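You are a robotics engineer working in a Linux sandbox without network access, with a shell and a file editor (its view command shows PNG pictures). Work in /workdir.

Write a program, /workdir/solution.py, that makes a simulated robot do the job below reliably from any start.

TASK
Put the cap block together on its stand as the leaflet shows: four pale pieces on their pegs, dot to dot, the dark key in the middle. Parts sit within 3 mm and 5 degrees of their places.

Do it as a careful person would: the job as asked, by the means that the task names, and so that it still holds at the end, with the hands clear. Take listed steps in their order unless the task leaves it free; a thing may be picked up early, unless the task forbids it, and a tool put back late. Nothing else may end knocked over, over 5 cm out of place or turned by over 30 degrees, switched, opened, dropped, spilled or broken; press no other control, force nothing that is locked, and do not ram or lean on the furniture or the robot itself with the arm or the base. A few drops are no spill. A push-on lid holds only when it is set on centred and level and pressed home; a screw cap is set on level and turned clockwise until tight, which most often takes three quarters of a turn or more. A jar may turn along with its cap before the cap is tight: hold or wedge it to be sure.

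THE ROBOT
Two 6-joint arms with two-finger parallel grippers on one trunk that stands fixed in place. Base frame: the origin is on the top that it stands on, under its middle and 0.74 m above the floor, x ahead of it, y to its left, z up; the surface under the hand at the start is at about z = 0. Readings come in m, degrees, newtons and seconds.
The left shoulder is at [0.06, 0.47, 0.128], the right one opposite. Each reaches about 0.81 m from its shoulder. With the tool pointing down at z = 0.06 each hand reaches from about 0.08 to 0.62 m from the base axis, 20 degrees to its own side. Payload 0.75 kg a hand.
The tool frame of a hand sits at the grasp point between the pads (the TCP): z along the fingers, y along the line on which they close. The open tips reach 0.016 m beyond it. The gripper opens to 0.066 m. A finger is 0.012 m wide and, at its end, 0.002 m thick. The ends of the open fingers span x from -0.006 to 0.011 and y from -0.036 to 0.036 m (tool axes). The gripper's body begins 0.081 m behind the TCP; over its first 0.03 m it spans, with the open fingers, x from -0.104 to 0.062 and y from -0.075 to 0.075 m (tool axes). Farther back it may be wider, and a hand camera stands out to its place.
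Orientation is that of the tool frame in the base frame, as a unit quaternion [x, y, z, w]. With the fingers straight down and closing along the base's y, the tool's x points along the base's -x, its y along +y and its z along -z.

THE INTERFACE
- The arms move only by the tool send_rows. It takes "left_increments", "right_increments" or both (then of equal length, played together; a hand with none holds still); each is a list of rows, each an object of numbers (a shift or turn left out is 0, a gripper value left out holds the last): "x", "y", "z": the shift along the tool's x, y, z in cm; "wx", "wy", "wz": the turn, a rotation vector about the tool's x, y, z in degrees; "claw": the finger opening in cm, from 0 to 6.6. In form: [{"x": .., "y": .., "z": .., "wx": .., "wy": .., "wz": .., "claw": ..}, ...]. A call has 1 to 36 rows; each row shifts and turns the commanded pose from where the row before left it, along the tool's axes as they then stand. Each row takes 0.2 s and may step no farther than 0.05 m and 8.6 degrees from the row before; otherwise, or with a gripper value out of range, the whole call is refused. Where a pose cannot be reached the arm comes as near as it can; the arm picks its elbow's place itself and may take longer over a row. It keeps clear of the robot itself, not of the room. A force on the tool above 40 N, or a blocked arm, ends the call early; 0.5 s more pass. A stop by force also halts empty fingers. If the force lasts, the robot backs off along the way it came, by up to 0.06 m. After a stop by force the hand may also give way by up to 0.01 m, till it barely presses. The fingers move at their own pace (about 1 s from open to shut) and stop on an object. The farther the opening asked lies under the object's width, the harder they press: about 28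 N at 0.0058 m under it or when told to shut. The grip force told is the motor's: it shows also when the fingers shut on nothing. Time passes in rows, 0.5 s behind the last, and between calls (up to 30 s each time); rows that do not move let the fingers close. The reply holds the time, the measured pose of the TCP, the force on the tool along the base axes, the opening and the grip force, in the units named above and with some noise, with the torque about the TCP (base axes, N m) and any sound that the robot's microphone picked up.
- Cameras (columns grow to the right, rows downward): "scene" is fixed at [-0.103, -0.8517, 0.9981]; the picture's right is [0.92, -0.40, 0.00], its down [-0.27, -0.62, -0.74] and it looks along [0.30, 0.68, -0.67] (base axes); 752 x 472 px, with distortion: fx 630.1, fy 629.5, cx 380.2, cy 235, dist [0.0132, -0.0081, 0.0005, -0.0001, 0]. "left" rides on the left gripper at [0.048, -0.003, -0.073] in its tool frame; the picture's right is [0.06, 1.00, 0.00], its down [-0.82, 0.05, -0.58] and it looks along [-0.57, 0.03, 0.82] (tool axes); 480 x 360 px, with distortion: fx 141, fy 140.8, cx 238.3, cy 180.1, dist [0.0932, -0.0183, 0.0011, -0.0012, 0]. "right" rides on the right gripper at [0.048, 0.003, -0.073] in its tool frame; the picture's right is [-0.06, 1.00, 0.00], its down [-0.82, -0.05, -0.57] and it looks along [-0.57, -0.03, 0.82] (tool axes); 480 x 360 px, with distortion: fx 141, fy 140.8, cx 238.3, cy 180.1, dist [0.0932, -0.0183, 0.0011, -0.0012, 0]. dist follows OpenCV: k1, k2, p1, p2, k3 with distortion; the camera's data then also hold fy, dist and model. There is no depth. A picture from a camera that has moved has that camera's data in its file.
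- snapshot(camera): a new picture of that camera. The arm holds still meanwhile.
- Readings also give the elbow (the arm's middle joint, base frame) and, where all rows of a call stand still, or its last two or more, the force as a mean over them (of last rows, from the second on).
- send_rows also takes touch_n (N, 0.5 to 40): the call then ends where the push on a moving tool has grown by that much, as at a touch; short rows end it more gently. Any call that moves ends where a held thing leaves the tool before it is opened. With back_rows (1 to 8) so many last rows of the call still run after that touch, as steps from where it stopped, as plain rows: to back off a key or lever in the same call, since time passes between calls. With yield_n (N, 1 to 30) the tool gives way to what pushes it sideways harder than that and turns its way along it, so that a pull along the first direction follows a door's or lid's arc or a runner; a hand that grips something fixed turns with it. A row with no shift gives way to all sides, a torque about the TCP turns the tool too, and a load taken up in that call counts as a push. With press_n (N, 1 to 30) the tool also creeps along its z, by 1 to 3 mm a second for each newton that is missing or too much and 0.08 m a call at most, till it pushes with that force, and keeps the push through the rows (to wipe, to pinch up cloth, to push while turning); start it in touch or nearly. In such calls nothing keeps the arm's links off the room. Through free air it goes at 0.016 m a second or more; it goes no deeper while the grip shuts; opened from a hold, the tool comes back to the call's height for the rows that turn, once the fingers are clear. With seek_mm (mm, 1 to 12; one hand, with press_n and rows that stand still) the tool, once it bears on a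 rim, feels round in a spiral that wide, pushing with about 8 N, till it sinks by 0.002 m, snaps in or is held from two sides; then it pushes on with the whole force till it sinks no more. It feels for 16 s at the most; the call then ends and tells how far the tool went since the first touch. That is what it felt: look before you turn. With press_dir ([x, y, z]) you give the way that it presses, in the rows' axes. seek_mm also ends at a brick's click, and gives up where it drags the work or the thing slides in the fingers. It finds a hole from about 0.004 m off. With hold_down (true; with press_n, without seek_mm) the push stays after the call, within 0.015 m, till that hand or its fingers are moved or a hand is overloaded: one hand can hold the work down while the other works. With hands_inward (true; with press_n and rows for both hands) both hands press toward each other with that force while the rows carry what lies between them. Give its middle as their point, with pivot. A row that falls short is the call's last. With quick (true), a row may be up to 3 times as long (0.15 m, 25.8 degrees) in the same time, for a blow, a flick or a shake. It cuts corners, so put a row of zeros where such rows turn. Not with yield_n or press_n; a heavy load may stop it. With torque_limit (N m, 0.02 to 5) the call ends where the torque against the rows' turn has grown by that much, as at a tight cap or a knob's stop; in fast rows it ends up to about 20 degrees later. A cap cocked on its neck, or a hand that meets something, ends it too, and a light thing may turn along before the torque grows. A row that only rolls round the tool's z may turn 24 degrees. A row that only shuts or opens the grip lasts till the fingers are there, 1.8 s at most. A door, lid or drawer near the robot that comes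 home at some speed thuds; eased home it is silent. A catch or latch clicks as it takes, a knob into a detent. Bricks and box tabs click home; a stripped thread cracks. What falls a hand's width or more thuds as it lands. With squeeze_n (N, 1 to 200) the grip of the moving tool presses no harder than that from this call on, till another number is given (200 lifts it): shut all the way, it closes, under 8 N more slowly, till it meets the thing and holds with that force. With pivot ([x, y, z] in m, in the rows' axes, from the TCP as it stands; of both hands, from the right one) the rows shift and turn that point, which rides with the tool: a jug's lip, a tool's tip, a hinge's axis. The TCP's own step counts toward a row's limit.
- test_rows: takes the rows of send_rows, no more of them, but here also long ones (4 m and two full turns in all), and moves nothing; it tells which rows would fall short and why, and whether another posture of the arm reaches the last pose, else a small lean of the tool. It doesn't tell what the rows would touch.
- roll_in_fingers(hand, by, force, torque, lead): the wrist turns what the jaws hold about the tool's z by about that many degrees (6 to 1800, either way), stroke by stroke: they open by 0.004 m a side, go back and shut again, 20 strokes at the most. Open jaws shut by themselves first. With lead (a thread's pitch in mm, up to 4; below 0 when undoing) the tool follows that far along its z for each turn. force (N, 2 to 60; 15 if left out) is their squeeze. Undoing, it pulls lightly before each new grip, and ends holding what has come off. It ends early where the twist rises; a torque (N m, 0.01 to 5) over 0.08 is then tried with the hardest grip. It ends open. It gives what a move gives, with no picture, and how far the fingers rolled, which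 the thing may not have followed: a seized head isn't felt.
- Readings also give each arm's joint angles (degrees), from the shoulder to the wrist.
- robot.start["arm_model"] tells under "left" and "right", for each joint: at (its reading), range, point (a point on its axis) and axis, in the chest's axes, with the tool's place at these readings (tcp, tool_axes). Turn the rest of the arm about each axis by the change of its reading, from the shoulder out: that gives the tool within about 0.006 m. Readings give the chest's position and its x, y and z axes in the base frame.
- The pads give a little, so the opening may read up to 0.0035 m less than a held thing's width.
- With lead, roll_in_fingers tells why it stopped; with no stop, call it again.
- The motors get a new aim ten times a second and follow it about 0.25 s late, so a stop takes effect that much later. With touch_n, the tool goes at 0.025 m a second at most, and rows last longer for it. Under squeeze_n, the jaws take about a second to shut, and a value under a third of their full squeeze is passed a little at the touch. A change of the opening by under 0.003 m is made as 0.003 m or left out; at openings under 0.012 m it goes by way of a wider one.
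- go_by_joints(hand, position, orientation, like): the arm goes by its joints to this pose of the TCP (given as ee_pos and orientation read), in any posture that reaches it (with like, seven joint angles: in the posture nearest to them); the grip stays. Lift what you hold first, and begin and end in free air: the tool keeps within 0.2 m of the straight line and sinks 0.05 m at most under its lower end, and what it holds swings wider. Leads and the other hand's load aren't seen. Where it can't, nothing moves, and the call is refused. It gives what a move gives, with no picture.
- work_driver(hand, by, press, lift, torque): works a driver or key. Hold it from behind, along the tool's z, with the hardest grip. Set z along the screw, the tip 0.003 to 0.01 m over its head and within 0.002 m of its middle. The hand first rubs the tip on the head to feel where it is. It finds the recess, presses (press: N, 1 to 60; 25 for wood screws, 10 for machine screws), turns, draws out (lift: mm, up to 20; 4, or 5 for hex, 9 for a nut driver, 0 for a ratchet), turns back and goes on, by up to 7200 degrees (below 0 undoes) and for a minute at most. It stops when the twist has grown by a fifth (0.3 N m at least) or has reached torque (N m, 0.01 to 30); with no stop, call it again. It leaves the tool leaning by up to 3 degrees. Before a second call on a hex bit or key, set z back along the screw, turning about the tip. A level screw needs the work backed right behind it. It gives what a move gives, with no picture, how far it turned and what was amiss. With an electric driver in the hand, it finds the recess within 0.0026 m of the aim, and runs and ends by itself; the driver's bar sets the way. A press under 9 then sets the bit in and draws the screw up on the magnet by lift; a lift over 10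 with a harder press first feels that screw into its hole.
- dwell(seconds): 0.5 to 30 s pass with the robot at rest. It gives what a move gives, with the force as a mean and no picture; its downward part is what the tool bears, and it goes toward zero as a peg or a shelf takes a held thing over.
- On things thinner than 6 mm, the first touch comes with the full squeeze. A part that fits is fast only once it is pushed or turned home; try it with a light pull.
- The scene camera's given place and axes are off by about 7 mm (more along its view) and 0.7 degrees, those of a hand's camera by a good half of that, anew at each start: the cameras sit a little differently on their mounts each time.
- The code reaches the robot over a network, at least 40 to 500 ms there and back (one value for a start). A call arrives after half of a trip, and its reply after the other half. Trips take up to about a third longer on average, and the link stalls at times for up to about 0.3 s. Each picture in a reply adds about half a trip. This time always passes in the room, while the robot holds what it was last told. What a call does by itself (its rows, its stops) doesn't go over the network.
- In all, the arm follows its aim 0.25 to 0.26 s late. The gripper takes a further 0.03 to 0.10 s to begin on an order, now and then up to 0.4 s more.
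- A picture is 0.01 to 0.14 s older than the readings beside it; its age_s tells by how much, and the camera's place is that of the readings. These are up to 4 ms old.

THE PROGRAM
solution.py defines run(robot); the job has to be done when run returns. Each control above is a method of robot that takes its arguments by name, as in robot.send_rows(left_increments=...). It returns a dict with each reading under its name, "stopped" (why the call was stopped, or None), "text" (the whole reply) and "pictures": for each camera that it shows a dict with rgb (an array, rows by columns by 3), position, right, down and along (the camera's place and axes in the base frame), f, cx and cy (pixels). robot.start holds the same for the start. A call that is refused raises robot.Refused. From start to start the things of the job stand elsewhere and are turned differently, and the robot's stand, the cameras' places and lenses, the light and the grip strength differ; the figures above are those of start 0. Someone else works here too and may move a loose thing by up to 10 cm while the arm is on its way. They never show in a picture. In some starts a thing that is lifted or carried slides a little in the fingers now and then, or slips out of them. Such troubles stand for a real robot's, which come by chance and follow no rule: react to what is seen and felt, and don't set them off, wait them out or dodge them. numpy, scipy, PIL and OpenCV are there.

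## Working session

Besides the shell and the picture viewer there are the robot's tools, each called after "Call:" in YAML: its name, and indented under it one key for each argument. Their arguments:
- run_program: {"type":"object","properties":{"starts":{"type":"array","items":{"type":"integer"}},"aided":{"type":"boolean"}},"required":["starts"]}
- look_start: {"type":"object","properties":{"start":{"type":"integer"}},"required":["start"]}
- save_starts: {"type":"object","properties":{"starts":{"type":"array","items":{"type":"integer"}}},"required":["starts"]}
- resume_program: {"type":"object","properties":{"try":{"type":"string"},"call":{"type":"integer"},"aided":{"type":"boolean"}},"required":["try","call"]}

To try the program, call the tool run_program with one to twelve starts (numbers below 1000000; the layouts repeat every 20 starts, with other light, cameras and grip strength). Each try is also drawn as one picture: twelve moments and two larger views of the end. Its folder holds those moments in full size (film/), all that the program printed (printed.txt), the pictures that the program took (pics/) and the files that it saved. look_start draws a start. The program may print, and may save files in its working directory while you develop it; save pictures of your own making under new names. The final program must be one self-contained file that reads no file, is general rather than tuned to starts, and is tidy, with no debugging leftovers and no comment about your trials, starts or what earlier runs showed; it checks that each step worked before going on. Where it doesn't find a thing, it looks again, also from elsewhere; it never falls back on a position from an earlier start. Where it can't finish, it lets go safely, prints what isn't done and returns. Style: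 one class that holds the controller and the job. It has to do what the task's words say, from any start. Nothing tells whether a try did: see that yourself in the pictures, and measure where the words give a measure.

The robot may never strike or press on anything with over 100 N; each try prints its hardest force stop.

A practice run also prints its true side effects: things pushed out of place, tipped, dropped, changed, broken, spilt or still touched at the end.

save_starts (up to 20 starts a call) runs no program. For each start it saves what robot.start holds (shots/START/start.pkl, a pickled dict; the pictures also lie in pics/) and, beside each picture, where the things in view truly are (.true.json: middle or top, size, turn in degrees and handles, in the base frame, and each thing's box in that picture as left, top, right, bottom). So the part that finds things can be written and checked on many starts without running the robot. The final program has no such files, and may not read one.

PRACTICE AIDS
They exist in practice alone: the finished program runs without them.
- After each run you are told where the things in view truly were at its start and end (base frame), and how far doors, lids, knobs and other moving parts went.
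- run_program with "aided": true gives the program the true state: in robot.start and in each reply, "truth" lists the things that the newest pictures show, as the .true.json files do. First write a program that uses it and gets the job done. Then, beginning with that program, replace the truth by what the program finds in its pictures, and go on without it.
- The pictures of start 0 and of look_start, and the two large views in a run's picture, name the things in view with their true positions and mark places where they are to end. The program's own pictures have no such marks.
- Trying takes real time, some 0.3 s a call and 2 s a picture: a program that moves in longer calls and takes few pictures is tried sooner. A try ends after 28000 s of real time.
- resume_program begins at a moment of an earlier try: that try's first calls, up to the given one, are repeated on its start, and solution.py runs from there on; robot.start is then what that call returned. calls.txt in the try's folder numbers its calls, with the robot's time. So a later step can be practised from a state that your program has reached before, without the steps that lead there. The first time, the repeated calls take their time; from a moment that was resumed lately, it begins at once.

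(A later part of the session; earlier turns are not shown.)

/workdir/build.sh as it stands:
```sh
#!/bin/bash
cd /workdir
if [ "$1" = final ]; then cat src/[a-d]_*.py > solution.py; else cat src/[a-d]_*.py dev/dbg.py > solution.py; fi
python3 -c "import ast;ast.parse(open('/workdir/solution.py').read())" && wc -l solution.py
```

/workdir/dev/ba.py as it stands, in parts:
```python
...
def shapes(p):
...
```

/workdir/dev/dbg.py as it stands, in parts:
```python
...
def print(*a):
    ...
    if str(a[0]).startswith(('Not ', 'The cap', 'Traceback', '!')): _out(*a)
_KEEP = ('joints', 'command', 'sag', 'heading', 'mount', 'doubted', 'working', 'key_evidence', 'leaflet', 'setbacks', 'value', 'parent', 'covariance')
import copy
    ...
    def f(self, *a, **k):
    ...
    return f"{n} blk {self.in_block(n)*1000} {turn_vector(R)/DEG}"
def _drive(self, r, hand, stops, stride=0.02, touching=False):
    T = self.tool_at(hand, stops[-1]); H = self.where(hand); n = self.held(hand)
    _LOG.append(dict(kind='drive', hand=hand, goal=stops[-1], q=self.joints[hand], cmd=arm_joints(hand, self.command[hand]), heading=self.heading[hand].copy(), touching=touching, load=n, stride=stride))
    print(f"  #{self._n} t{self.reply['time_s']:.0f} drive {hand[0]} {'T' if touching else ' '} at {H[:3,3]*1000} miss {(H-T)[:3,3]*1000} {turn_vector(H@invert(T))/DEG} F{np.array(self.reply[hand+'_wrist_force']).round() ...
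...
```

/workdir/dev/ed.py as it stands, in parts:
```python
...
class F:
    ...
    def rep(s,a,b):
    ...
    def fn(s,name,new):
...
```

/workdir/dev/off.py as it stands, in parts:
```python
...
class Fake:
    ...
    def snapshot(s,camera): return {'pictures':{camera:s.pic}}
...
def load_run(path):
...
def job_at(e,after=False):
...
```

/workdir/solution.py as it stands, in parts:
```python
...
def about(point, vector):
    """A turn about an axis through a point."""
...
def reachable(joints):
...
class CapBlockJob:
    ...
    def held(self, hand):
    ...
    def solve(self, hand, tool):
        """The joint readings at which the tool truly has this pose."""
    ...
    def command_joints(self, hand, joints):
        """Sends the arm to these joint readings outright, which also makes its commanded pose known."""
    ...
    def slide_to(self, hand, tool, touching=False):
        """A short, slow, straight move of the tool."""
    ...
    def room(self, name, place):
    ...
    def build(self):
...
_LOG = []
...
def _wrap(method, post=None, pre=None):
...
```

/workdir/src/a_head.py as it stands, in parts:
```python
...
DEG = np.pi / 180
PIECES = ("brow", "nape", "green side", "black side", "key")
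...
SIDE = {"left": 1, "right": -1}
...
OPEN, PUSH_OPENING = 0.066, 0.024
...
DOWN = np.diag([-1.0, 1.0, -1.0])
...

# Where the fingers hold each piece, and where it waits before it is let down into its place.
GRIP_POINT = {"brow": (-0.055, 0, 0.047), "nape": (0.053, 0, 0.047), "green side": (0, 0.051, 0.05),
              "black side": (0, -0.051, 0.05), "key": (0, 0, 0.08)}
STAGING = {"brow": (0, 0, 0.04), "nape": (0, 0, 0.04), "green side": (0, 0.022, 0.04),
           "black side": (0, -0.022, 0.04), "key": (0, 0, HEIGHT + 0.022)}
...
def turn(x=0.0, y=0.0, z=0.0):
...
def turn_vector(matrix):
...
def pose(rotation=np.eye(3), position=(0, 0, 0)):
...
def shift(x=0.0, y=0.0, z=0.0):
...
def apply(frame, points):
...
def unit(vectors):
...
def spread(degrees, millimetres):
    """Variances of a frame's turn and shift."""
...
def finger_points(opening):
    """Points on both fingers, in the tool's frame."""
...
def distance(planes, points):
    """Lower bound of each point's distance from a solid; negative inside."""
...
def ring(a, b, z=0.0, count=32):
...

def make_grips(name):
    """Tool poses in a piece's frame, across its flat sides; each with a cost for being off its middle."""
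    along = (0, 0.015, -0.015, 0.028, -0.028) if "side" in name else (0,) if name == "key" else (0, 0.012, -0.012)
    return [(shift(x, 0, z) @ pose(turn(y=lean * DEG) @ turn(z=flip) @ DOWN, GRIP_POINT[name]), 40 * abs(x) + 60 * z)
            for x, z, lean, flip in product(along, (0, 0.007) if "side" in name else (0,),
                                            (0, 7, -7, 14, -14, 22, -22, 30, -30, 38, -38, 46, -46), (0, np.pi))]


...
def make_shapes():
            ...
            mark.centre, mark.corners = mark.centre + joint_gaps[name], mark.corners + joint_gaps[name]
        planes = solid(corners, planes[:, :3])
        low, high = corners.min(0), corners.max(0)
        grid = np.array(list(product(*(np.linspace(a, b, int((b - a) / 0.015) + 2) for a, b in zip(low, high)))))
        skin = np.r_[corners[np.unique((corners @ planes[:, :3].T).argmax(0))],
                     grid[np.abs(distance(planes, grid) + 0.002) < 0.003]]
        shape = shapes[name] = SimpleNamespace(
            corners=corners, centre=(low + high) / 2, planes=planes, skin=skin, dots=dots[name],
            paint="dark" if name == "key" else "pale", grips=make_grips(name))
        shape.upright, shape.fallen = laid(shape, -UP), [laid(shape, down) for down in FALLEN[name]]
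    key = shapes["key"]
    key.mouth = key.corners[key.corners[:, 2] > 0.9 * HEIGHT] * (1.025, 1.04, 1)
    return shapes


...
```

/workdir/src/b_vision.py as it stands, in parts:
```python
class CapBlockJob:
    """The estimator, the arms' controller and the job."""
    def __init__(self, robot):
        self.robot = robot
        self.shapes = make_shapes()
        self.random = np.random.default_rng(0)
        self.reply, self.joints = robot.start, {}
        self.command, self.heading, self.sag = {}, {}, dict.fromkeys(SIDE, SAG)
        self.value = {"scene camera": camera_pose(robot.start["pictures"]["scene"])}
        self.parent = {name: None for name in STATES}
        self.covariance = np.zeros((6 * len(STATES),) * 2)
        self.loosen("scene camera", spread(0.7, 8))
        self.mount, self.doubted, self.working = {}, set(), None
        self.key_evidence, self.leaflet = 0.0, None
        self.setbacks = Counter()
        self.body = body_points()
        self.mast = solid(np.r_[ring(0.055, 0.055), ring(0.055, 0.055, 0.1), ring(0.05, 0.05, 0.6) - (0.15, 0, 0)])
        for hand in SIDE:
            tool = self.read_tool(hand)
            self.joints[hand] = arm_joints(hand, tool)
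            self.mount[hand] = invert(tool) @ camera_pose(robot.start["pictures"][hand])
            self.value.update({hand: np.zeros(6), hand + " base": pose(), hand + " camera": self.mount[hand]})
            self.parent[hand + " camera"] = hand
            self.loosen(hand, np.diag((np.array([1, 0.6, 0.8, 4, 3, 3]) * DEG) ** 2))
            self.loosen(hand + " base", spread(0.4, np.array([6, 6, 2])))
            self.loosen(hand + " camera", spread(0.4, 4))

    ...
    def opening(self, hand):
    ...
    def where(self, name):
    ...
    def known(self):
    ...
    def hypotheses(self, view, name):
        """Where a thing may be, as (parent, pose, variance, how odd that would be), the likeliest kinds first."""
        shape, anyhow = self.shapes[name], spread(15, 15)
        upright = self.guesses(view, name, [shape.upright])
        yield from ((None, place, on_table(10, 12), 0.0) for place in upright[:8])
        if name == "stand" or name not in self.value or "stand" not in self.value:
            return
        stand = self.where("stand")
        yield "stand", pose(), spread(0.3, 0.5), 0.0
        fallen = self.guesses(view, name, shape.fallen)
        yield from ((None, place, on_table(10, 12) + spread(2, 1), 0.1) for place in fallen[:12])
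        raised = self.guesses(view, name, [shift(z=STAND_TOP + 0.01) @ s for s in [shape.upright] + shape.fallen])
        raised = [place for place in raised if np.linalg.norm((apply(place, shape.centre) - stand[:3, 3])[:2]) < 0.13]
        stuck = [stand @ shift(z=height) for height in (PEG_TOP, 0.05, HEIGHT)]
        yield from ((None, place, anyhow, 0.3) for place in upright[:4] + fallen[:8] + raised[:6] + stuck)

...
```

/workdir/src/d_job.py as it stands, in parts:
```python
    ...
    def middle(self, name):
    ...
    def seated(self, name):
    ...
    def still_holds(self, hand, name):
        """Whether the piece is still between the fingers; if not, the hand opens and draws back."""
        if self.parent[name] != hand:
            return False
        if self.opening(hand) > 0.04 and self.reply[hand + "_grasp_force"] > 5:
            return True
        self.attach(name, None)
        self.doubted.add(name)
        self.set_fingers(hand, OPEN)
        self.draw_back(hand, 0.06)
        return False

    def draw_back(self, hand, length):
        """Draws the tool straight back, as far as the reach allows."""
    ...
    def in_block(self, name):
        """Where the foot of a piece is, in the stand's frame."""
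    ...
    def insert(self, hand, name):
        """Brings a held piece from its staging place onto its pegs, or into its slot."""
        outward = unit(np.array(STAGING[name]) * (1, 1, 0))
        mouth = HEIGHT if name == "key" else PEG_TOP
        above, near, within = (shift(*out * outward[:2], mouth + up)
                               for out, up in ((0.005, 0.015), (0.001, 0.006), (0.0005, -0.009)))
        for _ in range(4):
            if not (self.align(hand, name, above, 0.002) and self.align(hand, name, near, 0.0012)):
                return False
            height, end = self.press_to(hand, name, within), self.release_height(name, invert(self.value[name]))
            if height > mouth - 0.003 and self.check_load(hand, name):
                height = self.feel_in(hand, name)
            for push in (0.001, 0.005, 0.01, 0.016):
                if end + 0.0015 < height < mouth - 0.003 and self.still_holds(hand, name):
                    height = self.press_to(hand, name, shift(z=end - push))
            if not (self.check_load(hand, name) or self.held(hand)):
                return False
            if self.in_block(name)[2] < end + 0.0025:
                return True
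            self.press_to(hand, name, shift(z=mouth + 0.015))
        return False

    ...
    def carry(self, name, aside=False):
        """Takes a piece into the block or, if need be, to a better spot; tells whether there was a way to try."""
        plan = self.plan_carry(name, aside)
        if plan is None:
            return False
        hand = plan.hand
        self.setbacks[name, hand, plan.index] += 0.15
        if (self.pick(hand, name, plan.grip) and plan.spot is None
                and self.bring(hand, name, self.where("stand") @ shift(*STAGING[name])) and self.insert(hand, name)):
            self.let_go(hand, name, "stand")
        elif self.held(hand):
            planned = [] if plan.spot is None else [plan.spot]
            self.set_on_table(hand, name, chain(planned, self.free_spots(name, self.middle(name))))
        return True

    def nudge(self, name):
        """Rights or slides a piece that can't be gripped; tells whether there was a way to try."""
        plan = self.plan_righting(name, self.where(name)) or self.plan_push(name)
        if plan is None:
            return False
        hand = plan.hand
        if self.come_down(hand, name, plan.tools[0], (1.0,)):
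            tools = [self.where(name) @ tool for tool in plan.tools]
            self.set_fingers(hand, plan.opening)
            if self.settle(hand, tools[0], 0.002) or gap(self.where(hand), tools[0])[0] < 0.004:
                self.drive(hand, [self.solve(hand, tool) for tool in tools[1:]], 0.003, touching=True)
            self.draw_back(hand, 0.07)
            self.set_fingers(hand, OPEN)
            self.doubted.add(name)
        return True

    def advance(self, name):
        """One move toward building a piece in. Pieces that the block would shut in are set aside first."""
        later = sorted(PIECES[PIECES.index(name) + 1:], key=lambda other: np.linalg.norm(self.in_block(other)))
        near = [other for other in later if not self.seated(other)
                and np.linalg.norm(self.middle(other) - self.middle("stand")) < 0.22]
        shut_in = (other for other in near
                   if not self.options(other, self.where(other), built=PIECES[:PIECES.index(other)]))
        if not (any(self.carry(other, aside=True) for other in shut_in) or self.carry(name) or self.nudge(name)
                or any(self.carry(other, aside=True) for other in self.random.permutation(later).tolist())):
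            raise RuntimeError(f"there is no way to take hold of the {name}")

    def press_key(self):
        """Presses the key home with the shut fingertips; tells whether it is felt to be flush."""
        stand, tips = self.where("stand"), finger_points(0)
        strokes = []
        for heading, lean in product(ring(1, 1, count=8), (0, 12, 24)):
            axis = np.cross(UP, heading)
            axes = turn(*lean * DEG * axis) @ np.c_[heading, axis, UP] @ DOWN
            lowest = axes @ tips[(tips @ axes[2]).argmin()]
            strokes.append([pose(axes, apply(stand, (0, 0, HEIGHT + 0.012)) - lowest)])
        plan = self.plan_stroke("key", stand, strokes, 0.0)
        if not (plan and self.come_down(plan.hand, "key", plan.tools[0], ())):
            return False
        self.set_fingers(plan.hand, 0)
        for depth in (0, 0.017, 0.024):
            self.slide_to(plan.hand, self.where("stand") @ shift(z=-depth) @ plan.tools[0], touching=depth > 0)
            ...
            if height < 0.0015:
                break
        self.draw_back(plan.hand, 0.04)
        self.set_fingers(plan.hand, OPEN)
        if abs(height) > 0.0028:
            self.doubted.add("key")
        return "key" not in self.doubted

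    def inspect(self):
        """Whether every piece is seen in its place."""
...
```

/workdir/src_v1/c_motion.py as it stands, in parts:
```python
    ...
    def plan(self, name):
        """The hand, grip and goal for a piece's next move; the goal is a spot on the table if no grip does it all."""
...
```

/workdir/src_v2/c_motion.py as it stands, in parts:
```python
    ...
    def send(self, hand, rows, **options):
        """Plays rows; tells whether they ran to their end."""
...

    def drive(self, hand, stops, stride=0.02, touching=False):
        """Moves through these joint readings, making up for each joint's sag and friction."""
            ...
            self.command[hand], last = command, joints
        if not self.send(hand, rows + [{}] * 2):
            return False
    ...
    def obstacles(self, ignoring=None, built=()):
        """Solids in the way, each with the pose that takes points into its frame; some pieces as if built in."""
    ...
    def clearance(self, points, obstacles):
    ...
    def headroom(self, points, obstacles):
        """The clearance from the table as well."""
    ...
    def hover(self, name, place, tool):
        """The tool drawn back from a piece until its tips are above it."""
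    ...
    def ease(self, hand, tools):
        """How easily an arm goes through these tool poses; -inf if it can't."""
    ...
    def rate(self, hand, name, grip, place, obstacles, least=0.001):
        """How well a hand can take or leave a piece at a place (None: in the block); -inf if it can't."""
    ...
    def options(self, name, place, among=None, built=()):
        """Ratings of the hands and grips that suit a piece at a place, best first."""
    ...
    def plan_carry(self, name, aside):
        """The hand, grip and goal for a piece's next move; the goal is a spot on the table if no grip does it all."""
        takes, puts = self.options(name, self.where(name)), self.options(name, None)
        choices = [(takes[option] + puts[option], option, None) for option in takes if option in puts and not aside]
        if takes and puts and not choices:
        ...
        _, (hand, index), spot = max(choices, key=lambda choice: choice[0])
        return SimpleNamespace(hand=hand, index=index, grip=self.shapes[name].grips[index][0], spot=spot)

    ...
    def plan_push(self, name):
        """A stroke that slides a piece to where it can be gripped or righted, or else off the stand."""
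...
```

View /workdir/v/a.png

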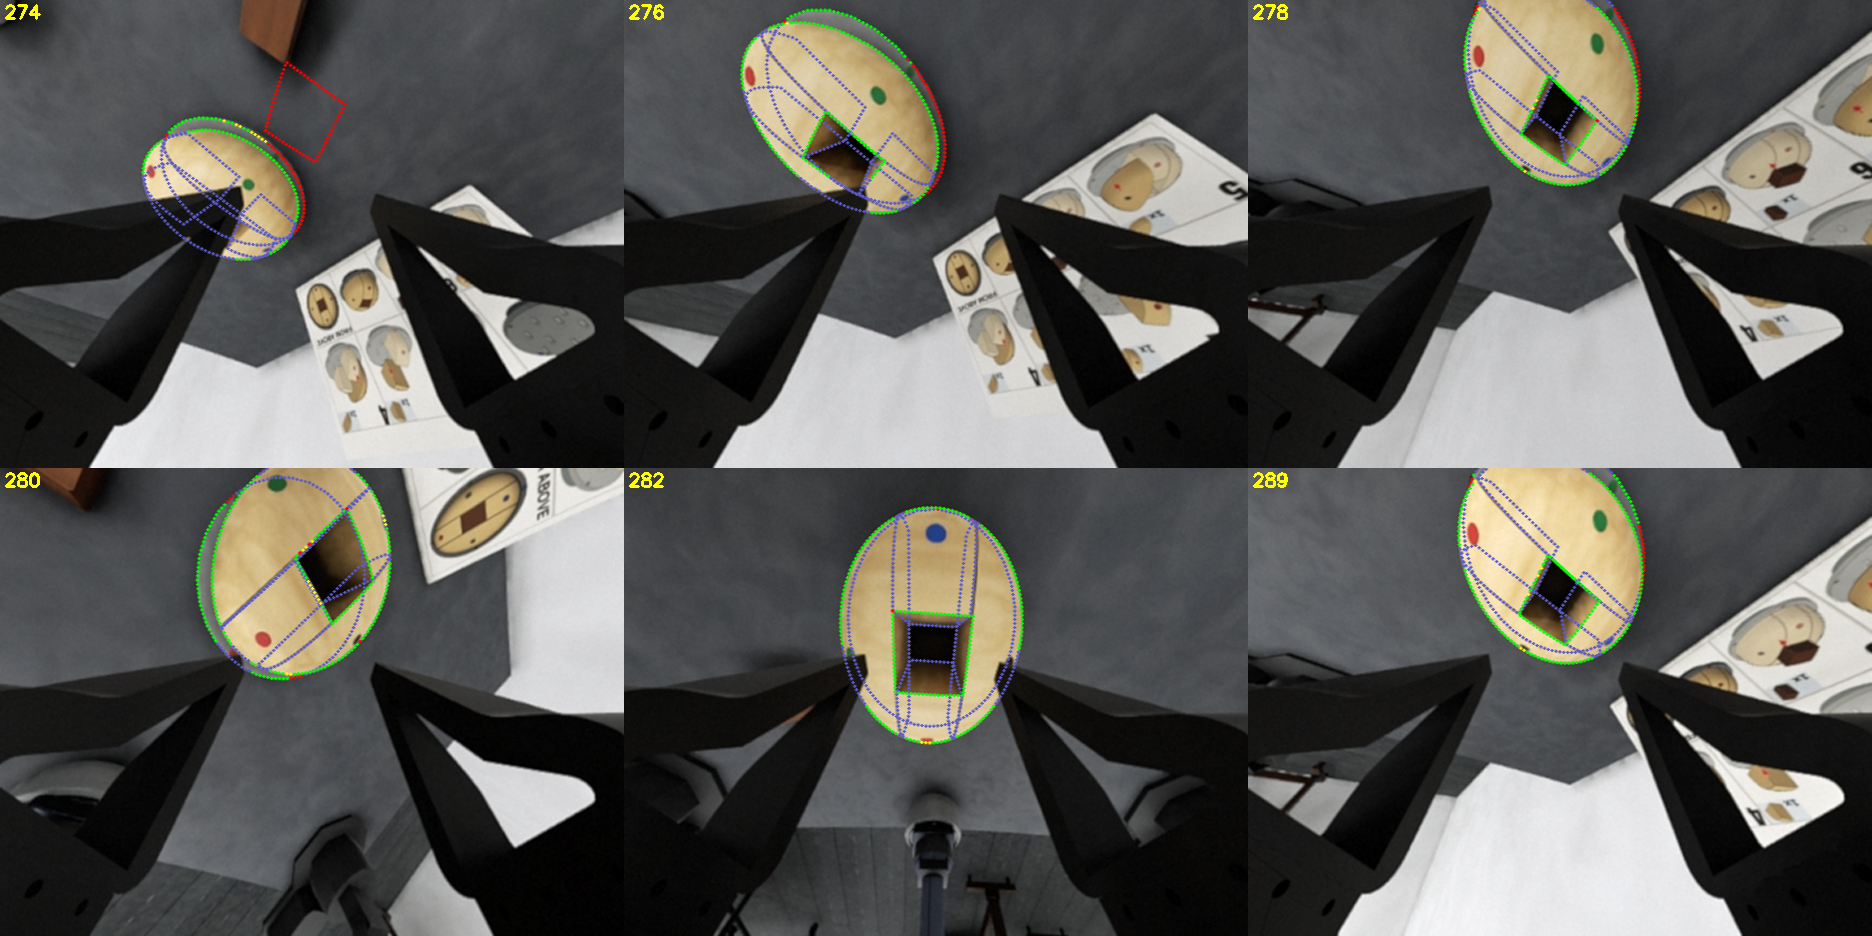

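View /workdir/runs/013_start66/film.png

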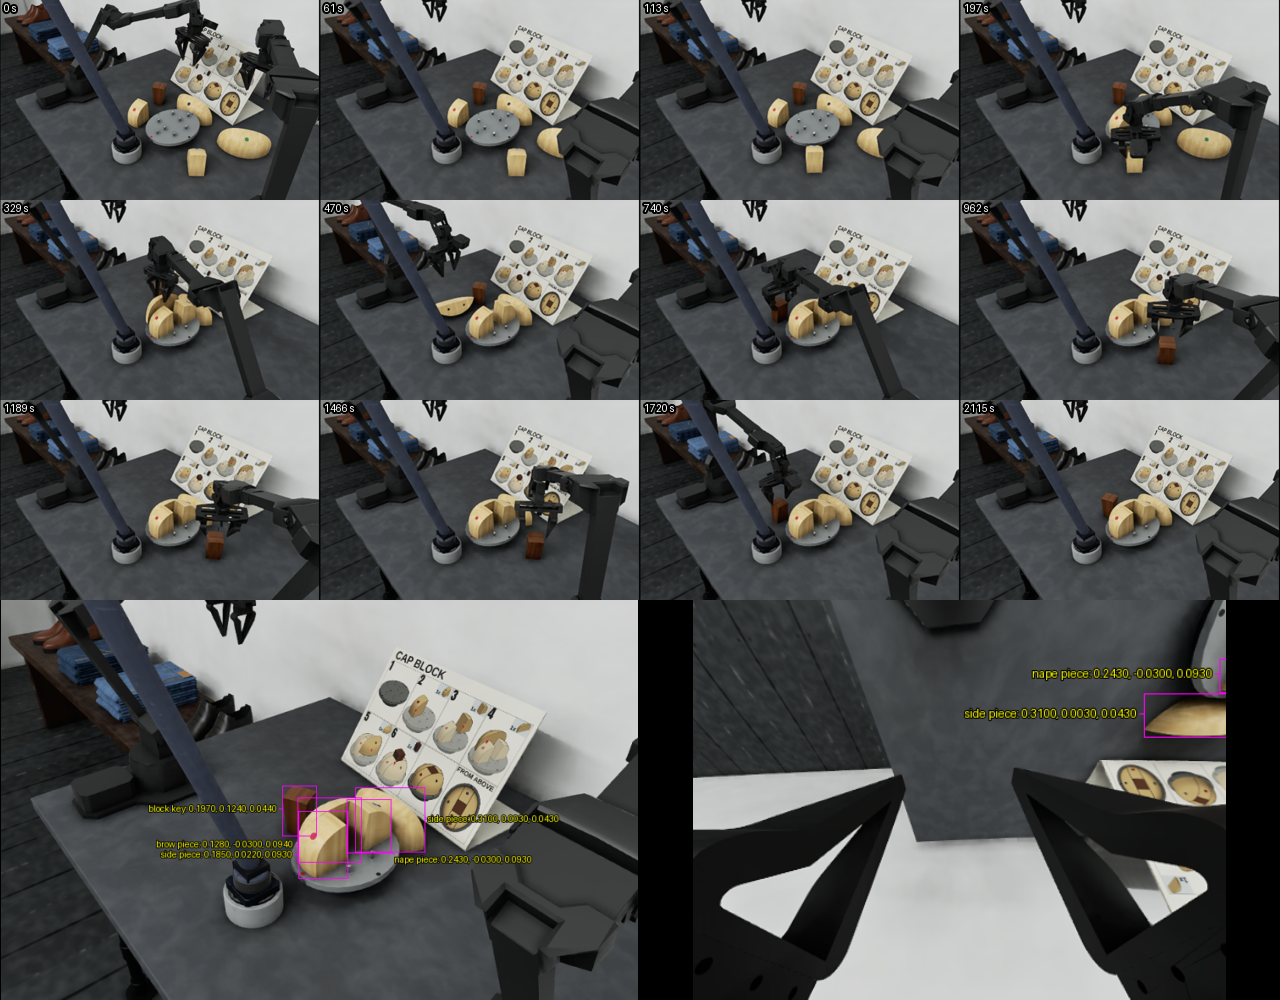

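```bash
cd /workdir/dev; export OMP_NUM_THREADS=1; cat > t21.py <<'E'
from off import *
R=load_run('013_start66')
ns=sorted(R)
for n in (27,53,90,216):
    n=max(k for k in ns if k<=n); job=job_at(R[n],True); job.working=None
    name='black side'; place=job.where(name); ob=job.obstacles(name); sh=job.shapes[name]
    print(n,'stand',job.where('stand')[:3,3],'leaf',job.leaflet[:3,3],turn_vector(job.leaflet)/DEG,'mid',job.middle(name),turn_vector(place)/DEG)
    skin=apply(place,sh.skin); print('room',[round(distance(p,apply(i,skin)).min(),4) for i,p in ob], skin.min(0),skin.max(0))
    for length in (0.04,0.07,0.1,0.14,0.18):
        ok=[]
        for k,ahead in enumerate(ring(1,1,count=24)):
            rooms=[job.clearance(skin+ahead*s,ob) for s in np.arange(0,length+0.001,0.01)]
            if not(min(rooms) < min(rooms[0] - 0.003, 0.004) or rooms[-1] < 0.015): ok.append((k*15,len(job.options(name,shift(*length*ahead)@place))))
        print(length,ok)
    t=time.time(); p=job.plan_push(name); print(p and (p.hand,(place@p.tools[0])[:3,3],(place@p.tools[-1])[:3,3]),time.time()-t)
E
python3 t21.py; grep -E "^PLAN|NUDGE" ../runs/009_start26/printed.txt | cut -c1-200 | head
```

```text
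26 stand [ 0.182  -0.0348  0.05  ] leaf [0.43 0.06 0.  ] [ 0.  0. -6.] mid [ 0.3076 -0.0027  0.0429] [  0.0058  -0.0128 -84.0762]
room [np.float64(0.2239), np.float64(0.0702), np.float64(0.1255), np.float64(0.0956), np.float64(0.1727), np.float64(-0.0055), np.float64(0.0609)] [ 0.2789 -0.0905 -0.0001] [0.3436 0.0907 0.0859]
0.04 [(0, 260), (15, 256), (30, 255), (45, 255), (60, 246), (75, 217), (315, 272), (330, 267), (345, 262)]
0.07 [(45, 257), (60, 244), (75, 244), (300, 275), (315, 271)]
0.1 [(60, 229), (285, 251), (300, 265)]
0.14 [(285, 228)]
0.18 [(285, 133)]
None 1.2445027828216553
53 stand [ 0.182  -0.0357  0.05  ] leaf [0.422 0.06  0.   ] [ 0.  0. -6.] mid [ 0.3075 -0.0036  0.043 ] [  0.0117  -0.011  -84.1192]
room [np.float64(0.2238), np.float64(0.0623), np.float64(0.1159), np.float64(0.0956), np.float64(0.1805), np.float64(-0.0055), np.float64(0.0606)] [ 0.2788 -0.0914 -0.    ] [0.3434 0.0897 0.0859]
0.04 [(0, 258), (15, 254), (30, 255), (45, 255), (60, 245), (75, 217), (315, 272), (330, 267), (345, 261)]
0.07 [(45, 257), (60, 244), (75, 244), (300, 273)]
0.1 [(60, 227), (285, 251)]
0.14 [(285, 227)]
0.18 [(285, 133)]
None 1.1174206733703613
90 stand [ 0.1821 -0.0357  0.0499] leaf [0.422 0.06  0.   ] [ 0.  0. -6.] mid [ 0.3074 -0.0036  0.043 ] [  0.0024  -0.0213 -84.1565]
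room [np.float64(0.2237), np.float64(0.0625), np.float64(0.1155), np.float64(0.0951), np.float64(0.0135), np.float64(-0.0058), np.float64(0.0611)] [ 0.2787 -0.0915 -0.    ] [0.3433 0.0897 0.0859]
0.04 [(0, 260), (15, 254), (30, 251), (45, 233), (60, 191), (75, 137), (315, 265), (330, 267), (345, 261)]
0.07 [(45, 259), (60, 242), (75, 206), (300, 255)]
0.1 [(60, 227), (285, 170)]
0.14 [(285, 201)]
0.18 [(285, 132)]
None 1.1111078262329102
216 stand [ 0.1802 -0.0348  0.0501] leaf [0.422 0.06  0.   ] [ 0.  0. -6.] mid [ 0.3056 -0.0026  0.043 ] [  0.0149  -0.0125 -84.111 ]
room [np.float64(0.2219), np.float64(0.0643), np.float64(0.116), np.float64(0.0134), np.float64(0.0135), np.float64(-0.0057), np.float64(0.0609)] [ 0.2769 -0.0904 -0.    ] [0.3416 0.0907 0.0859]
0.04 [(0, 260), (15, 255), (30, 251), (45, 233), (60, 189), (75, 118), (315, 266), (330, 267), (345, 261)]
0.07 [(45, 259), (60, 242), (75, 199), (300, 257)]
0.1 [(60, 229), (285, 195)]
0.14 [(285, 254)]
0.18 [(285, 258)]
None 1.18825101852417
PLAN brow [128.52 121.25  43.47] ('left', 'toolz', array([-0.12,  0.  , -0.99]), 'toolx', array([-0.99,  0.  ,  0.12]), 'at', array([-55.,   0.,  47.]), False)
PLAN nape [ 135.8  -187.72   42.81] ('right', 'toolz', array([ 0.,  0., -1.]), 'toolx', array([-1.,  0.,  0.]), 'at', array([53.,  0., 47.]), False)
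PLAN green side [ 308.31 -248.04   42.99] ('right', 'toolz', array([ 0.,  0., -1.]), 'toolx', array([ 1., -0.,  0.]), 'at', array([ 0., 51., 50.]), False)
PLAN black side [306.37   6.58  42.93] None
```

```bash
cd /workdir/dev; export OMP_NUM_THREADS=1; cat > t21.py <<'E'
from off import *
R=load_run('013_start66')
ns=sorted(R)
def ps(self, name, place, strokes, opening):
    obstacles, points = self.obstacles(name), np.r_[finger_points(opening), self.body]
    out=[]
    for hand, tools in product(SIDE, strokes):
        poses = [self.hover(name, place, tools[0])] + tools + [tools[-1] @ shift(z=-0.04)]
        rating = self.ease(hand, poses)
        rooms=np.array([[distance(p,apply(i@tool,points)).min() for i,p in obstacles]+[apply(tool,points)[:,2].min()] for tool in poses])
        out.append(f"{hand[0]}{'' if rating>-np.inf else 'X'}:{rooms.min()*1000:.0f}@{np.unravel_index(rooms.argmin(),rooms.shape)[1]}")
    print((tools[-1]-tools[0])[:2,3], ' '.join(out))
CapBlockJob.plan_stroke=ps
for n in (27,260):
    n=max(k for k in ns if k<=n); job=job_at(R[n],True); job.working=None
    print(n, list(set(job.known())-job.doubted-{'black side'}), job.middle('key'))
    job.plan_push('black side')
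E
python3 t21.py
```

```text
26 ['brow', 'green side', 'stand', 'nape', 'key'] [0.2833 0.1635 0.0436]
[0.05 0.  ] l:-32@4 l:-31@4 l:-31@4 l:-39@0 l:-31@4 l:-31@4 r:-32@4 r:-31@4 r:-31@4 r:-39@0 r:-31@4 r:-31@4
[0.0483 0.0129] l:-32@4 l:-30@4 l:-31@4 l:-31@4 l:-30@4 l:-30@4 r:-32@4 r:-30@4 r:-31@4 r:-31@4 r:-30@4 r:-30@4
[0.0433 0.025 ] l:-32@4 l:-32@4 lX:-31@4 lX:-32@4 l:-31@4 l:-31@4 r:-32@4 r:-32@4 r:-31@4 r:-32@4 r:-31@4 r:-31@4
[0.0354 0.0354] lX:-32@4 lX:-32@4 lX:-31@4 lX:-32@4 l:-32@4 l:-32@4 r:-32@4 r:-32@4 r:-31@4 r:-32@4 r:-32@4 r:-32@4
[0.025  0.0433] lX:-32@4 lX:-32@4 lX:-31@4 lX:-32@4 lX:-31@4 lX:-31@4 r:-32@4 rX:-32@4 r:-31@4 rX:-32@4 r:-31@4 rX:-31@4
[0.0129 0.0483] lX:-21@4 lX:-20@4 lX:-21@4 lX:-21@4 lX:-19@4 lX:-19@4 r:-21@4 r:-20@4 r:-21@4 r:-21@4 r:-19@4 r:-19@4
[ 0.0354 -0.0354] l:-16@4 l:-16@4 l:-20@4 l:-18@4 l:-12@4 l:-12@4 rX:-16@4 rX:-16@4 rX:-20@4 rX:-18@4 rX:-12@4 rX:-12@4
[ 0.0433 -0.025 ] l:-30@4 l:-30@4 l:-31@4 l:-30@4 l:-27@4 l:-27@4 r:-30@4 r:-30@4 rX:-31@4 rX:-30@4 r:-27@4 r:-27@4
[ 0.0483 -0.0129] l:-32@4 l:-32@4 l:-31@4 l:-32@4 l:-31@4 l:-31@4 r:-32@4 r:-32@4 r:-31@4 r:-32@4 r:-31@4 r:-31@4
[0.0566 0.0566] lX:-32@4 lX:-32@4 lX:-31@4 lX:-32@4 l:-32@4 l:-32@4 r:-32@4 r:-32@4 r:-31@4 r:-32@4 r:-32@4 r:-32@4
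[0.04   0.0693] lX:-32@4 lX:-32@4 lX:-31@4 lX:-32@4 lX:-31@4 lX:-31@4 r:-32@4 rX:-32@4 r:-31@4 rX:-32@4 r:-31@4 rX:-31@4
[0.0207 0.0773] lX:-21@4 lX:-20@4 lX:-24@4 lX:-22@4 lX:-19@4 lX:-19@4 r:-21@4 r:-20@4 r:-24@4 r:-22@4 r:-19@4 r:-19@4
[ 0.04   -0.0693] l:-8@4 lX:-8@4 l:-10@6 l:-10@6 l:-6@4 lX:-6@4 rX:-8@4 rX:-8@4 rX:-10@6 rX:-10@6 rX:-6@4 rX:-6@4
[ 0.0566 -0.0566] l:-16@4 l:-16@4 l:-20@4 l:-18@4 l:-12@4 l:-12@4 rX:-16@4 rX:-16@4 rX:-20@4 rX:-18@4 rX:-12@4 rX:-12@4
[0.055  0.0953] lX:-32@4 lX:-32@4 lX:-31@4 lX:-32@4 lX:-31@4 lX:-31@4 r:-32@4 rX:-32@4 r:-31@4 rX:-32@4 r:-31@4 rX:-31@4
[ 0.0285 -0.1063] l:-17@6 l:-8@6 l:-21@6 l:-17@6 l:-3@4 lX:-3@4 rX:-17@6 rX:-8@6 rX:-21@6 rX:-17@6 rX:-3@4 rX:-3@4
[ 0.055  -0.0953] l:-8@4 lX:-8@4 l:-12@4 lX:-11@4 l:-6@4 lX:-6@4 rX:-8@4 rX:-8@4 rX:-12@4 rX:-11@4 rX:-6@4 rX:-6@4
[ 0.0388 -0.1449] l:-17@6 l:-8@6 l:-21@6 l:-17@6 l:-4@4 lX:-4@4 rX:-17@6 rX:-8@6 rX:-21@6 rX:-17@6 rX:-4@4 rX:-4@4
[ 0.0492 -0.1835] l:-17@6 l:-8@6 l:-21@6 l:-17@6 lX:-4@4 lX:-4@4 rX:-17@6 rX:-8@6 rX:-21@6 rX:-17@6 rX:-4@4 rX:-4@4
257 ['brow', 'green side', 'stand', 'nape', 'key'] [0.1407 0.1195 0.0437]
[0.05 0.  ] l:-32@4 l:-31@4 l:-31@4 l:-41@0 l:-31@4 l:-31@4 r:-32@4 r:-31@4 r:-31@4 r:-41@0 r:-31@4 r:-31@4
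[0.0483 0.0129] l:-32@4 l:-30@4 l:-31@4 l:-31@4 l:-30@4 l:-30@4 r:-32@4 r:-30@4 r:-31@4 r:-31@4 r:-30@4 r:-30@4
[0.0433 0.025 ] l:-32@4 l:-32@4 lX:-31@4 lX:-32@4 l:-31@4 l:-31@4 r:-32@4 r:-32@4 r:-31@4 r:-32@4 r:-31@4 r:-31@4
[0.0354 0.0354] lX:-32@4 lX:-32@4 lX:-31@4 lX:-32@4 l:-32@4 l:-32@4 r:-32@4 r:-32@4 r:-31@4 r:-32@4 r:-32@4 r:-32@4
[0.025  0.0433] lX:-32@4 lX:-32@4 lX:-31@4 lX:-32@4 lX:-31@4 lX:-31@4 r:-32@4 rX:-32@4 r:-31@4 rX:-32@4 r:-31@4 rX:-31@4
[0.0129 0.0483] lX:-21@4 lX:-20@4 lX:-22@4 lX:-21@4 lX:-19@5 lX:-19@5 r:-21@4 r:-20@4 r:-22@4 r:-21@4 r:-19@5 r:-19@5
[ 0.0354 -0.0354] l:-25@3 l:-23@3 l:-24@3 l:-24@3 l:-23@5 l:-22@5 rX:-25@3 rX:-23@3 rX:-24@3 rX:-24@3 rX:-23@5 rX:-22@5
[ 0.0433 -0.025 ] l:-30@4 l:-30@4 l:-31@4 l:-30@4 l:-27@4 l:-27@4 r:-30@4 r:-30@4 rX:-31@4 rX:-30@4 r:-27@4 r:-27@4
[ 0.0483 -0.0129] l:-32@4 l:-32@4 l:-31@4 l:-32@4 l:-31@4 l:-31@4 r:-32@4 r:-32@4 r:-31@4 r:-32@4 r:-31@4 r:-31@4
[0.0566 0.0566] lX:-32@4 lX:-32@4 lX:-31@4 lX:-32@4 l:-32@4 l:-32@4 r:-32@4 r:-32@4 r:-31@4 r:-32@4 r:-32@4 r:-32@4
[0.04   0.0693] lX:-32@4 lX:-32@4 lX:-31@4 lX:-32@4 lX:-31@4 lX:-31@4 r:-32@4 rX:-32@4 r:-31@4 rX:-32@4 r:-31@4 rX:-31@4
[0.0207 0.0773] lX:-21@5 lX:-21@5 lX:-24@4 lX:-23@5 lX:-22@5 lX:-21@5 r:-21@5 r:-21@5 r:-24@4 r:-23@5 r:-22@5 r:-21@5
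[0.   0.08] lX:-18@5 lX:-18@5 lX:-11@4 lX:-9@4 lX:-22@5 lX:-23@5 r:-18@5 r:-18@5 r:-11@4 r:-9@4 r:-22@5 r:-23@5
[ 0.04   -0.0693] l:-22@3 lX:-20@3 l:-23@3 l:-21@3 l:-21@5 lX:-19@5 rX:-22@3 rX:-20@3 rX:-23@3 rX:-21@3 rX:-21@5 rX:-19@5
[0.055  0.0953] lX:-32@4 lX:-32@4 lX:-31@4 lX:-32@4 lX:-31@4 lX:-31@4 r:-32@4 rX:-32@4 r:-31@4 rX:-32@4 r:-31@4 rX:-31@4
[0.0285 0.1063] lX:-23@5 lX:-23@5 lX:-24@4 lX:-24@5 lX:-22@5 lX:-21@5 r:-23@5 r:-23@5 r:-24@4 r:-24@5 r:-22@5 r:-21@5
[0.   0.11] lX:-22@5 lX:-24@5 lX:-22@5 lX:-22@5 lX:-22@5 lX:-23@5 r:-22@5 r:-24@5 r:-22@5 r:-22@5 r:-22@5 r:-23@5
[-0.0285  0.1063] lX:-17@5 lX:-17@5 lX:-7@5 lX:-4@4 lX:-21@5 lX:-20@5 r:-17@5 r:-17@5 r:-7@5 r:-4@4 r:-21@5 r:-20@5
[ 0.0285 -0.1063] l:-17@5 l:-17@5 l:-19@3 l:-19@3 l:-19@5 lX:-18@5 rX:-17@5 rX:-17@5 rX:-19@3 rX:-19@3 rX:-19@5 rX:-18@5
[0.0388 0.1449] lX:-23@5 lX:-23@5 lX:-24@4 lX:-24@5 lX:-22@5 lX:-21@5 r:-23@5 r:-23@5 r:-24@4 r:-24@5 r:-22@5 r:-21@5
[0.   0.15] lX:-22@5 lX:-24@5 lX:-24@5 lX:-22@5 lX:-22@5 lX:-23@5 r:-22@5 r:-24@5 r:-24@5 r:-22@5 r:-22@5 r:-23@5
[-0.0388  0.1449] lX:-24@5 lX:-23@5 lX:-24@5 lX:-21@5 lX:-21@5 lX:-23@5 r:-24@5 r:-23@5 r:-24@5 r:-21@5 r:-21@5 r:-23@5
[ 0.0388 -0.1449] l:-24@5 l:-22@5 l:-21@3 l:-22@3 l:-23@5 lX:-20@5 rX:-24@5 rX:-22@5 rX:-21@3 rX:-22@3 rX:-23@5 rX:-20@5
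[0.0492 0.1835] lX:-23@5 lX:-23@5 lX:-24@4 lX:-24@5 lX:-22@5 lX:-21@5 r:-23@5 r:-23@5 r:-24@4 r:-24@5 rX:-22@5 rX:-21@5
[0.   0.19] lX:-22@5 lX:-24@5 lX:-24@5 lX:-22@5 lX:-22@5 lX:-23@5 r:-22@5 r:-24@5 r:-24@5 r:-22@5 rX:-22@5 rX:-23@5
[-0.0492  0.1835] lX:-24@5 lX:-23@5 lX:-24@5 lX:-21@5 lX:-21@5 lX:-23@5 r:-24@5 r:-23@5 r:-24@5 r:-21@5 r:-21@5 r:-23@5
[ 0.0492 -0.1835] l:-24@5 l:-22@5 l:-22@5 l:-24@5 lX:-23@5 lX:-20@5 rX:-24@5 rX:-22@5 rX:-22@5 rX:-24@5 rX:-23@5 rX:-20@5
```

```bash
cd /workdir/dev; export OMP_NUM_THREADS=1; cat > t22.py <<'E'
from off import *
R=load_run('013_start66')
ns=sorted(R)
for n in (27,216):
    n=max(k for k in ns if k<=n); job=job_at(R[n],True); job.working=None
    name='black side'; place=job.where(name); ob=job.obstacles(name); pts=np.r_[finger_points(OPEN),job.body]
    for z in (0,.007,.014,.021):
        row=[]
        for x in (-.05,-.04,-.028,-.015,0,.015,.028,.04,.05):
            best=(-99,)
            for lean,flip,hand in product((0,7,-7,14,-14,22,-22,30,-30,38,-38,46,-46),(0,np.pi),SIDE):
                g=shift(x,0,z)@pose(turn(y=lean*DEG)@turn(z=flip)@DOWN,GRIP_POINT[name])
                if job.rate(hand,name,g,place,ob,-1)>-np.inf:
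                    tool=place@g; hv=job.hover(name,place,tool)
                    r=min(job.headroom(apply(tool+(hv-tool)*s,pts),ob) for s in (0,.3,.6,1))
                    best=max(best,(round(r*1000,1),lean,hand[0]))
            row.append(str(best))
        print(z,' '.join(row))
E
python3 t22.py | sed 's/np.float64//g'
```

```text
0 ((9.8), -14, 'l') ((3.7), -7, 'l') ((-3.1), 0, 'r') ((-8.6), -30, 'l') ((-12.9), -22, 'l') ((-15.5), -7, 'r') ((-15.3), 7, 'r') ((-13.8), 22, 'r') ((-12.0), 30, 'r')
0.007 ((11.0), 7, 'r') ((5.5), -22, 'l') ((-0.9), -14, 'l') ((-6.4), 0, 'r') ((-9.9), 7, 'r') ((-12.8), 22, 'r') ((-12.5), -38, 'l') ((-11.2), -22, 'l') ((-9.1), -7, 'r')
0.014 ((14.1), -7, 'l') ((9.0), 22, 'r') ((3.6), 38, 'r') ((-1.4), 46, 'r') ((-5.4), 46, 'r') ((-8.2), 46, 'r') ((-7.8), -46, 'l') ((-6.7), -38, 'l') ((-4.0), -46, 'l')
0.021 ((18.2), 22, 'r') ((13.5), 38, 'r') ((8.6), 46, 'r') ((4.7), 46, 'r') ((0.1), 46, 'r') ((-2.5), 46, 'r') ((-2.8), -46, 'l') ((-0.7), -46, 'l') ((0.8), -46, 'l')
0 ((8.8), -14, 'l') ((3.2), -22, 'l') ((-4.1), -30, 'l') ((-8.7), -30, 'l') ((-13.1), -22, 'l') ((-15.9), -22, 'l') ((-16.2), 30, 'r') ((-14.5), 46, 'r') ((-12.2), 30, 'r')
0.007 ((10.7), -22, 'l') ((5.4), -22, 'l') ((-2.2), -22, 'l') ((-6.5), 0, 'r') ((-11.5), -38, 'l') ((-13.8), -46, 'l') ((-13.8), 30, 'r') ((-12.6), 30, 'r') ((-11.0), 38, 'r')
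0.014 ((12.8), -14, 'l') ((6.6), -14, 'l') ((-0.5), -14, 'l') ((-5.0), -30, 'l') ((-8.1), -14, 'l') ((-10.9), -38, 'l') ((-12.4), 46, 'r') ((-9.4), 46, 'r') ((-7.7), 46, 'r')
0.021 ((14.7), -14, 'l') ((9.5), -22, 'l') ((3.7), -30, 'l') ((-2.2), -46, 'l') ((-6.0), -22, 'l') ((-9.4), -46, 'l') ((-10.2), 22, 'r') ((-7.6), 46, 'r') ((-5.4), 46, 'r')
```

```bash
cd /workdir/src; PYTHONPATH=../dev python3 - <<'E'
from ed import F
with F('a_head.py') as f:
    f.fn('make_grips','''
def make_grips(name, corners):
    """Tool poses in a piece's frame, across its flat sides; each with a cost for being off its middle."""
    places = [(0, 0)] if name == "key" else product((0, 0.012, -0.012), [0])
    if "side" in name:
        places = product((0, 0.015, -0.015, 0.028, -0.028, 0.04, -0.04), (0, 0.007, 0.014))
    grips = []
    for along, up in places:
        x, z = np.add(GRIP_POINT[name], (along, up))
        across = corners[(np.abs(corners[:, 0] - x) < 0.008) & (corners[:, 2] > z - 0.016), 1]
        point, cost = (x, (across.min() + across.max()) / 2, z), (along / 0.026) ** 2 + (up / 0.01) ** 2
        grips += [SimpleNamespace(tool=pose(turn(y=lean * DEG) @ turn(z=flip) @ DOWN, point), cost=cost, firm=cost < 1.8)
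                  for lean, flip in product((0, 7, -7, 14, -14, 22, -22, 30, -30, 38, -38, 46, -46), (0, np.pi))]
    return grips
''')
    f.rep('grips=make_grips(name))','grips=make_grips(name, corners))')
    f.rep('''# Where the fingers hold each piece, and where it waits before it is let down into its place.
GRIP_POINT = {"brow": (-0.055, 0, 0.047), "nape": (0.053, 0, 0.047), "green side": (0, 0.051, 0.05),
              "black side": (0, -0.051, 0.05), "key": (0, 0, 0.08)}''','''# Where the fingers hold each piece (x, z), and where it waits before it is let down into its place.
GRIP_POINT = {"brow": (-0.055, 0.047), "nape": (0.053, 0.047), "green side": (0, 0.05), "black side": (0, 0.05),
              "key": (0, 0.08)}''')
with F('c_motion.py') as f:
    f.fn('options','''
    def options(self, name, place, among=None, built=(), firm=True):
        """Ratings of the hands and grips that suit a piece at a place, best first."""
        obstacles, grips = self.obstacles(name, built), self.shapes[name].grips
        among = among or [(hand, index) for hand in SIDE for index, grip in enumerate(grips) if grip.firm == firm]
        ratings = [(self.rate(hand, name, grips[index].tool, place, obstacles) - grips[index].cost
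                    - self.setbacks[name, hand, index], (hand, index)) for hand, index in among]
        return {option: rating for rating, option in sorted(ratings, reverse=True) if rating > -np.inf}
''')
    f.rep('''        takes, puts = self.options(name, self.where(name)), self.options(name, None)
''','''        takes = self.options(name, self.where(name)) or self.options(name, self.where(name), firm=False)
        puts = self.options(name, None)
''')
    f.rep('grip=self.shapes[name].grips[index][0]','grip=self.shapes[name].grips[index].tool')
    f.rep('def drive(self, hand, stops, stride=0.02, touching=False):','def drive(self, hand, stops, stride=0.02, touching=False, **options):')
    f.rep('if not self.send(hand, rows + [{}] * 2):','if not self.send(hand, rows + [{}] * 2, **options):')
with F('b_vision.py') as f:
    f.rep('self.key_evidence, self.leaflet = 0.0, None','self.key_evidence, self.leaflet, self.offered = 0.0, None, set()')
    f.rep('''        yield "stand", pose(), spread(0.3, 0.5), 0.0
''','''        if name in self.offered:
            yield "stand", pose(), spread(0.3, 0.5), 0.0
''')
with F('d_job.py') as f:
    f.rep('self.opening(hand) > 0.04 and','self.opening(hand) > 0.03 and')
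    f.rep('''0.003, touching=True)
            self.draw_back(hand, 0.07)''','''0.003, touching=True, touch_n=20)
            self.draw_back(hand, 0.07)''')
    f.rep('''        outward = unit(np.array(STAGING[name]) * (1, 1, 0))
''','''        self.offered.add(name)
        outward = unit(np.array(STAGING[name]) * (1, 1, 0))
''')
    f.rep('''        if abs(height) > 0.0028:
            self.doubted.add("key")
''','''        if abs(height) > 0.0028:
            self.doubted.add("key")
        if height < -0.006:
            self.offered.discard("key")
''')
    f.fn('advance','''
    def advance(self, name):
        """One move toward building a piece in. Pieces that the block would shut in are set aside first."""
        def near(other, point):
            return not self.seated(other) and np.linalg.norm(self.middle(other) - point) < 0.22

        later = sorted(PIECES[PIECES.index(name) + 1:], key=lambda other: np.linalg.norm(self.in_block(other)))
        shut_in = (other for other in later if near(other, self.middle("stand"))
                   and not self.options(other, self.where(other), built=PIECES[:PIECES.index(other)]))
        crowding = (other for other in later if near(other, self.middle(name)) and self.setbacks[other] < 2)
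        if not (any(self.carry(other, aside=True) or self.nudge(other) for other in shut_in)
                or self.carry(name) or self.nudge(name) or any(self.carry(other, aside=True) for other in crowding)):
            raise RuntimeError(f"there is no way to take hold of the {name}")
''')
    f.rep('''        self.setbacks[name, hand, plan.index] += 0.15
''','''        self.setbacks[name, hand, plan.index] += 0.15
        self.setbacks[name] += aside
''')
with F('/workdir/dev/dbg.py') as f:
    f.rep("def _drive(self, r, hand, stops, stride=0.02, touching=False):","def _drive(self, r, hand, stops, stride=0.02, touching=False, **k):")
    f.rep("'setbacks', 'value'","'setbacks', 'offered', 'value'")
E
cd ../dev; export OMP_NUM_THREADS=1; cat > t22.py <<'E'
from off import *
R=load_run('013_start66')
ns=sorted(R)
for n in (27,216):
    n=max(k for k in ns if k<=n); job=job_at(R[n],True); job.working=None
    t=time.time(); p=job.plan_carry('black side',True); print(p and (p.hand,p.grip[:3,3],p.grip[:3,2],p.spot[:3,3]),time.time()-t)
for nm in PIECES: print(nm,np.array([[*g.tool[:3,3],g.cost] for g in job.shapes[nm].grips[::26]])[:12])
E
python3 t22.py
```

```text
('right', array([-0.04  , -0.0487,  0.05  ]), array([-0.1219,  0.    , -0.9925]), array([ 0.1431, -0.2835,  0.    ])) 6.20121431350708
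('left', array([-0.04  , -0.0487,  0.05  ]), array([ 0.2419,  0.    , -0.9703]), array([0.3919, 0.0403, 0.    ])) 8.534711360931396
brow [[-0.055  0.     0.047  0.   ]
 [-0.043  0.     0.047  0.213]
 [-0.067  0.     0.047  0.213]]
nape [[0.053 0.    0.047 0.   ]
 [0.065 0.    0.047 0.213]
 [0.041 0.    0.047 0.213]]
green side [[ 0.      0.0513  0.05    0.    ]
 [ 0.      0.0504  0.057   0.49  ]
 [ 0.      0.0496  0.064   1.96  ]
 [ 0.015   0.0512  0.05    0.3328]
 [ 0.015   0.0502  0.057   0.8228]
 [ 0.015   0.0495  0.064   2.2928]
 [-0.015   0.0511  0.05    0.3328]
 [-0.015   0.0502  0.057   0.8228]
 [-0.015   0.0494  0.064   2.2928]
 [ 0.028   0.0504  0.05    1.1598]
 [ 0.028   0.0495  0.057   1.6498]
 [ 0.028   0.0488  0.064   3.1198]]
black side [[ 0.     -0.0513  0.05    0.    ]
 [ 0.     -0.0504  0.057   0.49  ]
 [ 0.     -0.0496  0.064   1.96  ]
 [ 0.015  -0.0512  0.05    0.3328]
 [ 0.015  -0.0502  0.057   0.8228]
 [ 0.015  -0.0495  0.064   2.2928]
 [-0.015  -0.0511  0.05    0.3328]
 [-0.015  -0.0502  0.057   0.8228]
 [-0.015  -0.0494  0.064   2.2928]
 [ 0.028  -0.0504  0.05    1.1598]
 [ 0.028  -0.0495  0.057   1.6498]
 [ 0.028  -0.0488  0.064   3.1198]]
key [[0.   0.   0.08 0.  ]]
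```

```bash
cd /workdir; cat > dev/sab.py <<'E'

# ---- practice only: drop pieces on purpose to exercise the recovery ----
_send = CapBlockJob.send
def _sab(self, hand, rows, **options):
    if not hasattr(self, '_rng'):
        self._rng = np.random.default_rng(int(abs(self.robot.start['pictures']['scene']['position'][0]) * 1e6) + 7); self._drops = 0
    rng, name = self._rng, self.held(hand)
    moving = len(rows) > 9 and not options and self.opening(hand) > 0.03
    if name and moving and self._drops < MAXDROPS and rng.random() < PDROP.get(name, 0.2) and self.where(name)[2, 3] > 0.02:
        self._drops += 1
        k = int(rng.integers(1, len(rows) - 2))
        if rng.random() < PTIP:
            _send(self, hand, rows[:k]); self.command_joints(hand, self.joints[hand])
            if self.room(name, shift(z=0.02) @ self.where(name)) > 0.03:
                a = rng.uniform(0, 2 * np.pi); v = np.array([np.cos(a), np.sin(a), 0]) * 33 * DEG
                for s in (1, -1):
                    tool = shift(z=0.02) @ about(self.middle(name), s * v) @ self.where(hand)
                    if reachable(self.solve(hand, tool)):
                        self._drops += 100; self.slide_to(hand, tool); self._drops -= 100; break
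            _send(self, hand, [dict(claw=6.6), {}, {}])
        else:
            rows = [dict(r) for r in rows[:k + 2]]; rows[k]['claw'] = 6.6
            _send(self, hand, rows)
        print('! DROP', name, self.middle(name) * 1000, self.where(name)[2, :3])
        self.reply = dict(self.reply); self.command_joints(hand, self.joints[hand])
        return False
    return _send(self, hand, rows, **options)
CapBlockJob.send = _sab
def _truth(self, r, name):
    t = self.robot.snapshot(camera='scene').get('truth', []); self._n += 1; _LOG.append(dict(kind='view', n=self._n, camera='scene'))
    print('  FOUND', name, self.middle(name) * 1000, self.where(name)[2, :3], 'TRUTH', [(x['name'][:5], np.array(x['centre']) * 1000) for x in t if name.split()[-1] in x['name']])
_wrap('find', _truth)
MAXDROPS, PDROP, PTIP = 3, {'key': 0.5, 'brow': 0.25, 'nape': 0.25}, 0.6
E
cat > sab.sh <<'E'
#!/bin/bash
cd /workdir; ./build.sh; cat dev/sab.py >> solution.py
E
chmod +x sab.sh; ./build.sh
```

```text
1543 solution.py
```

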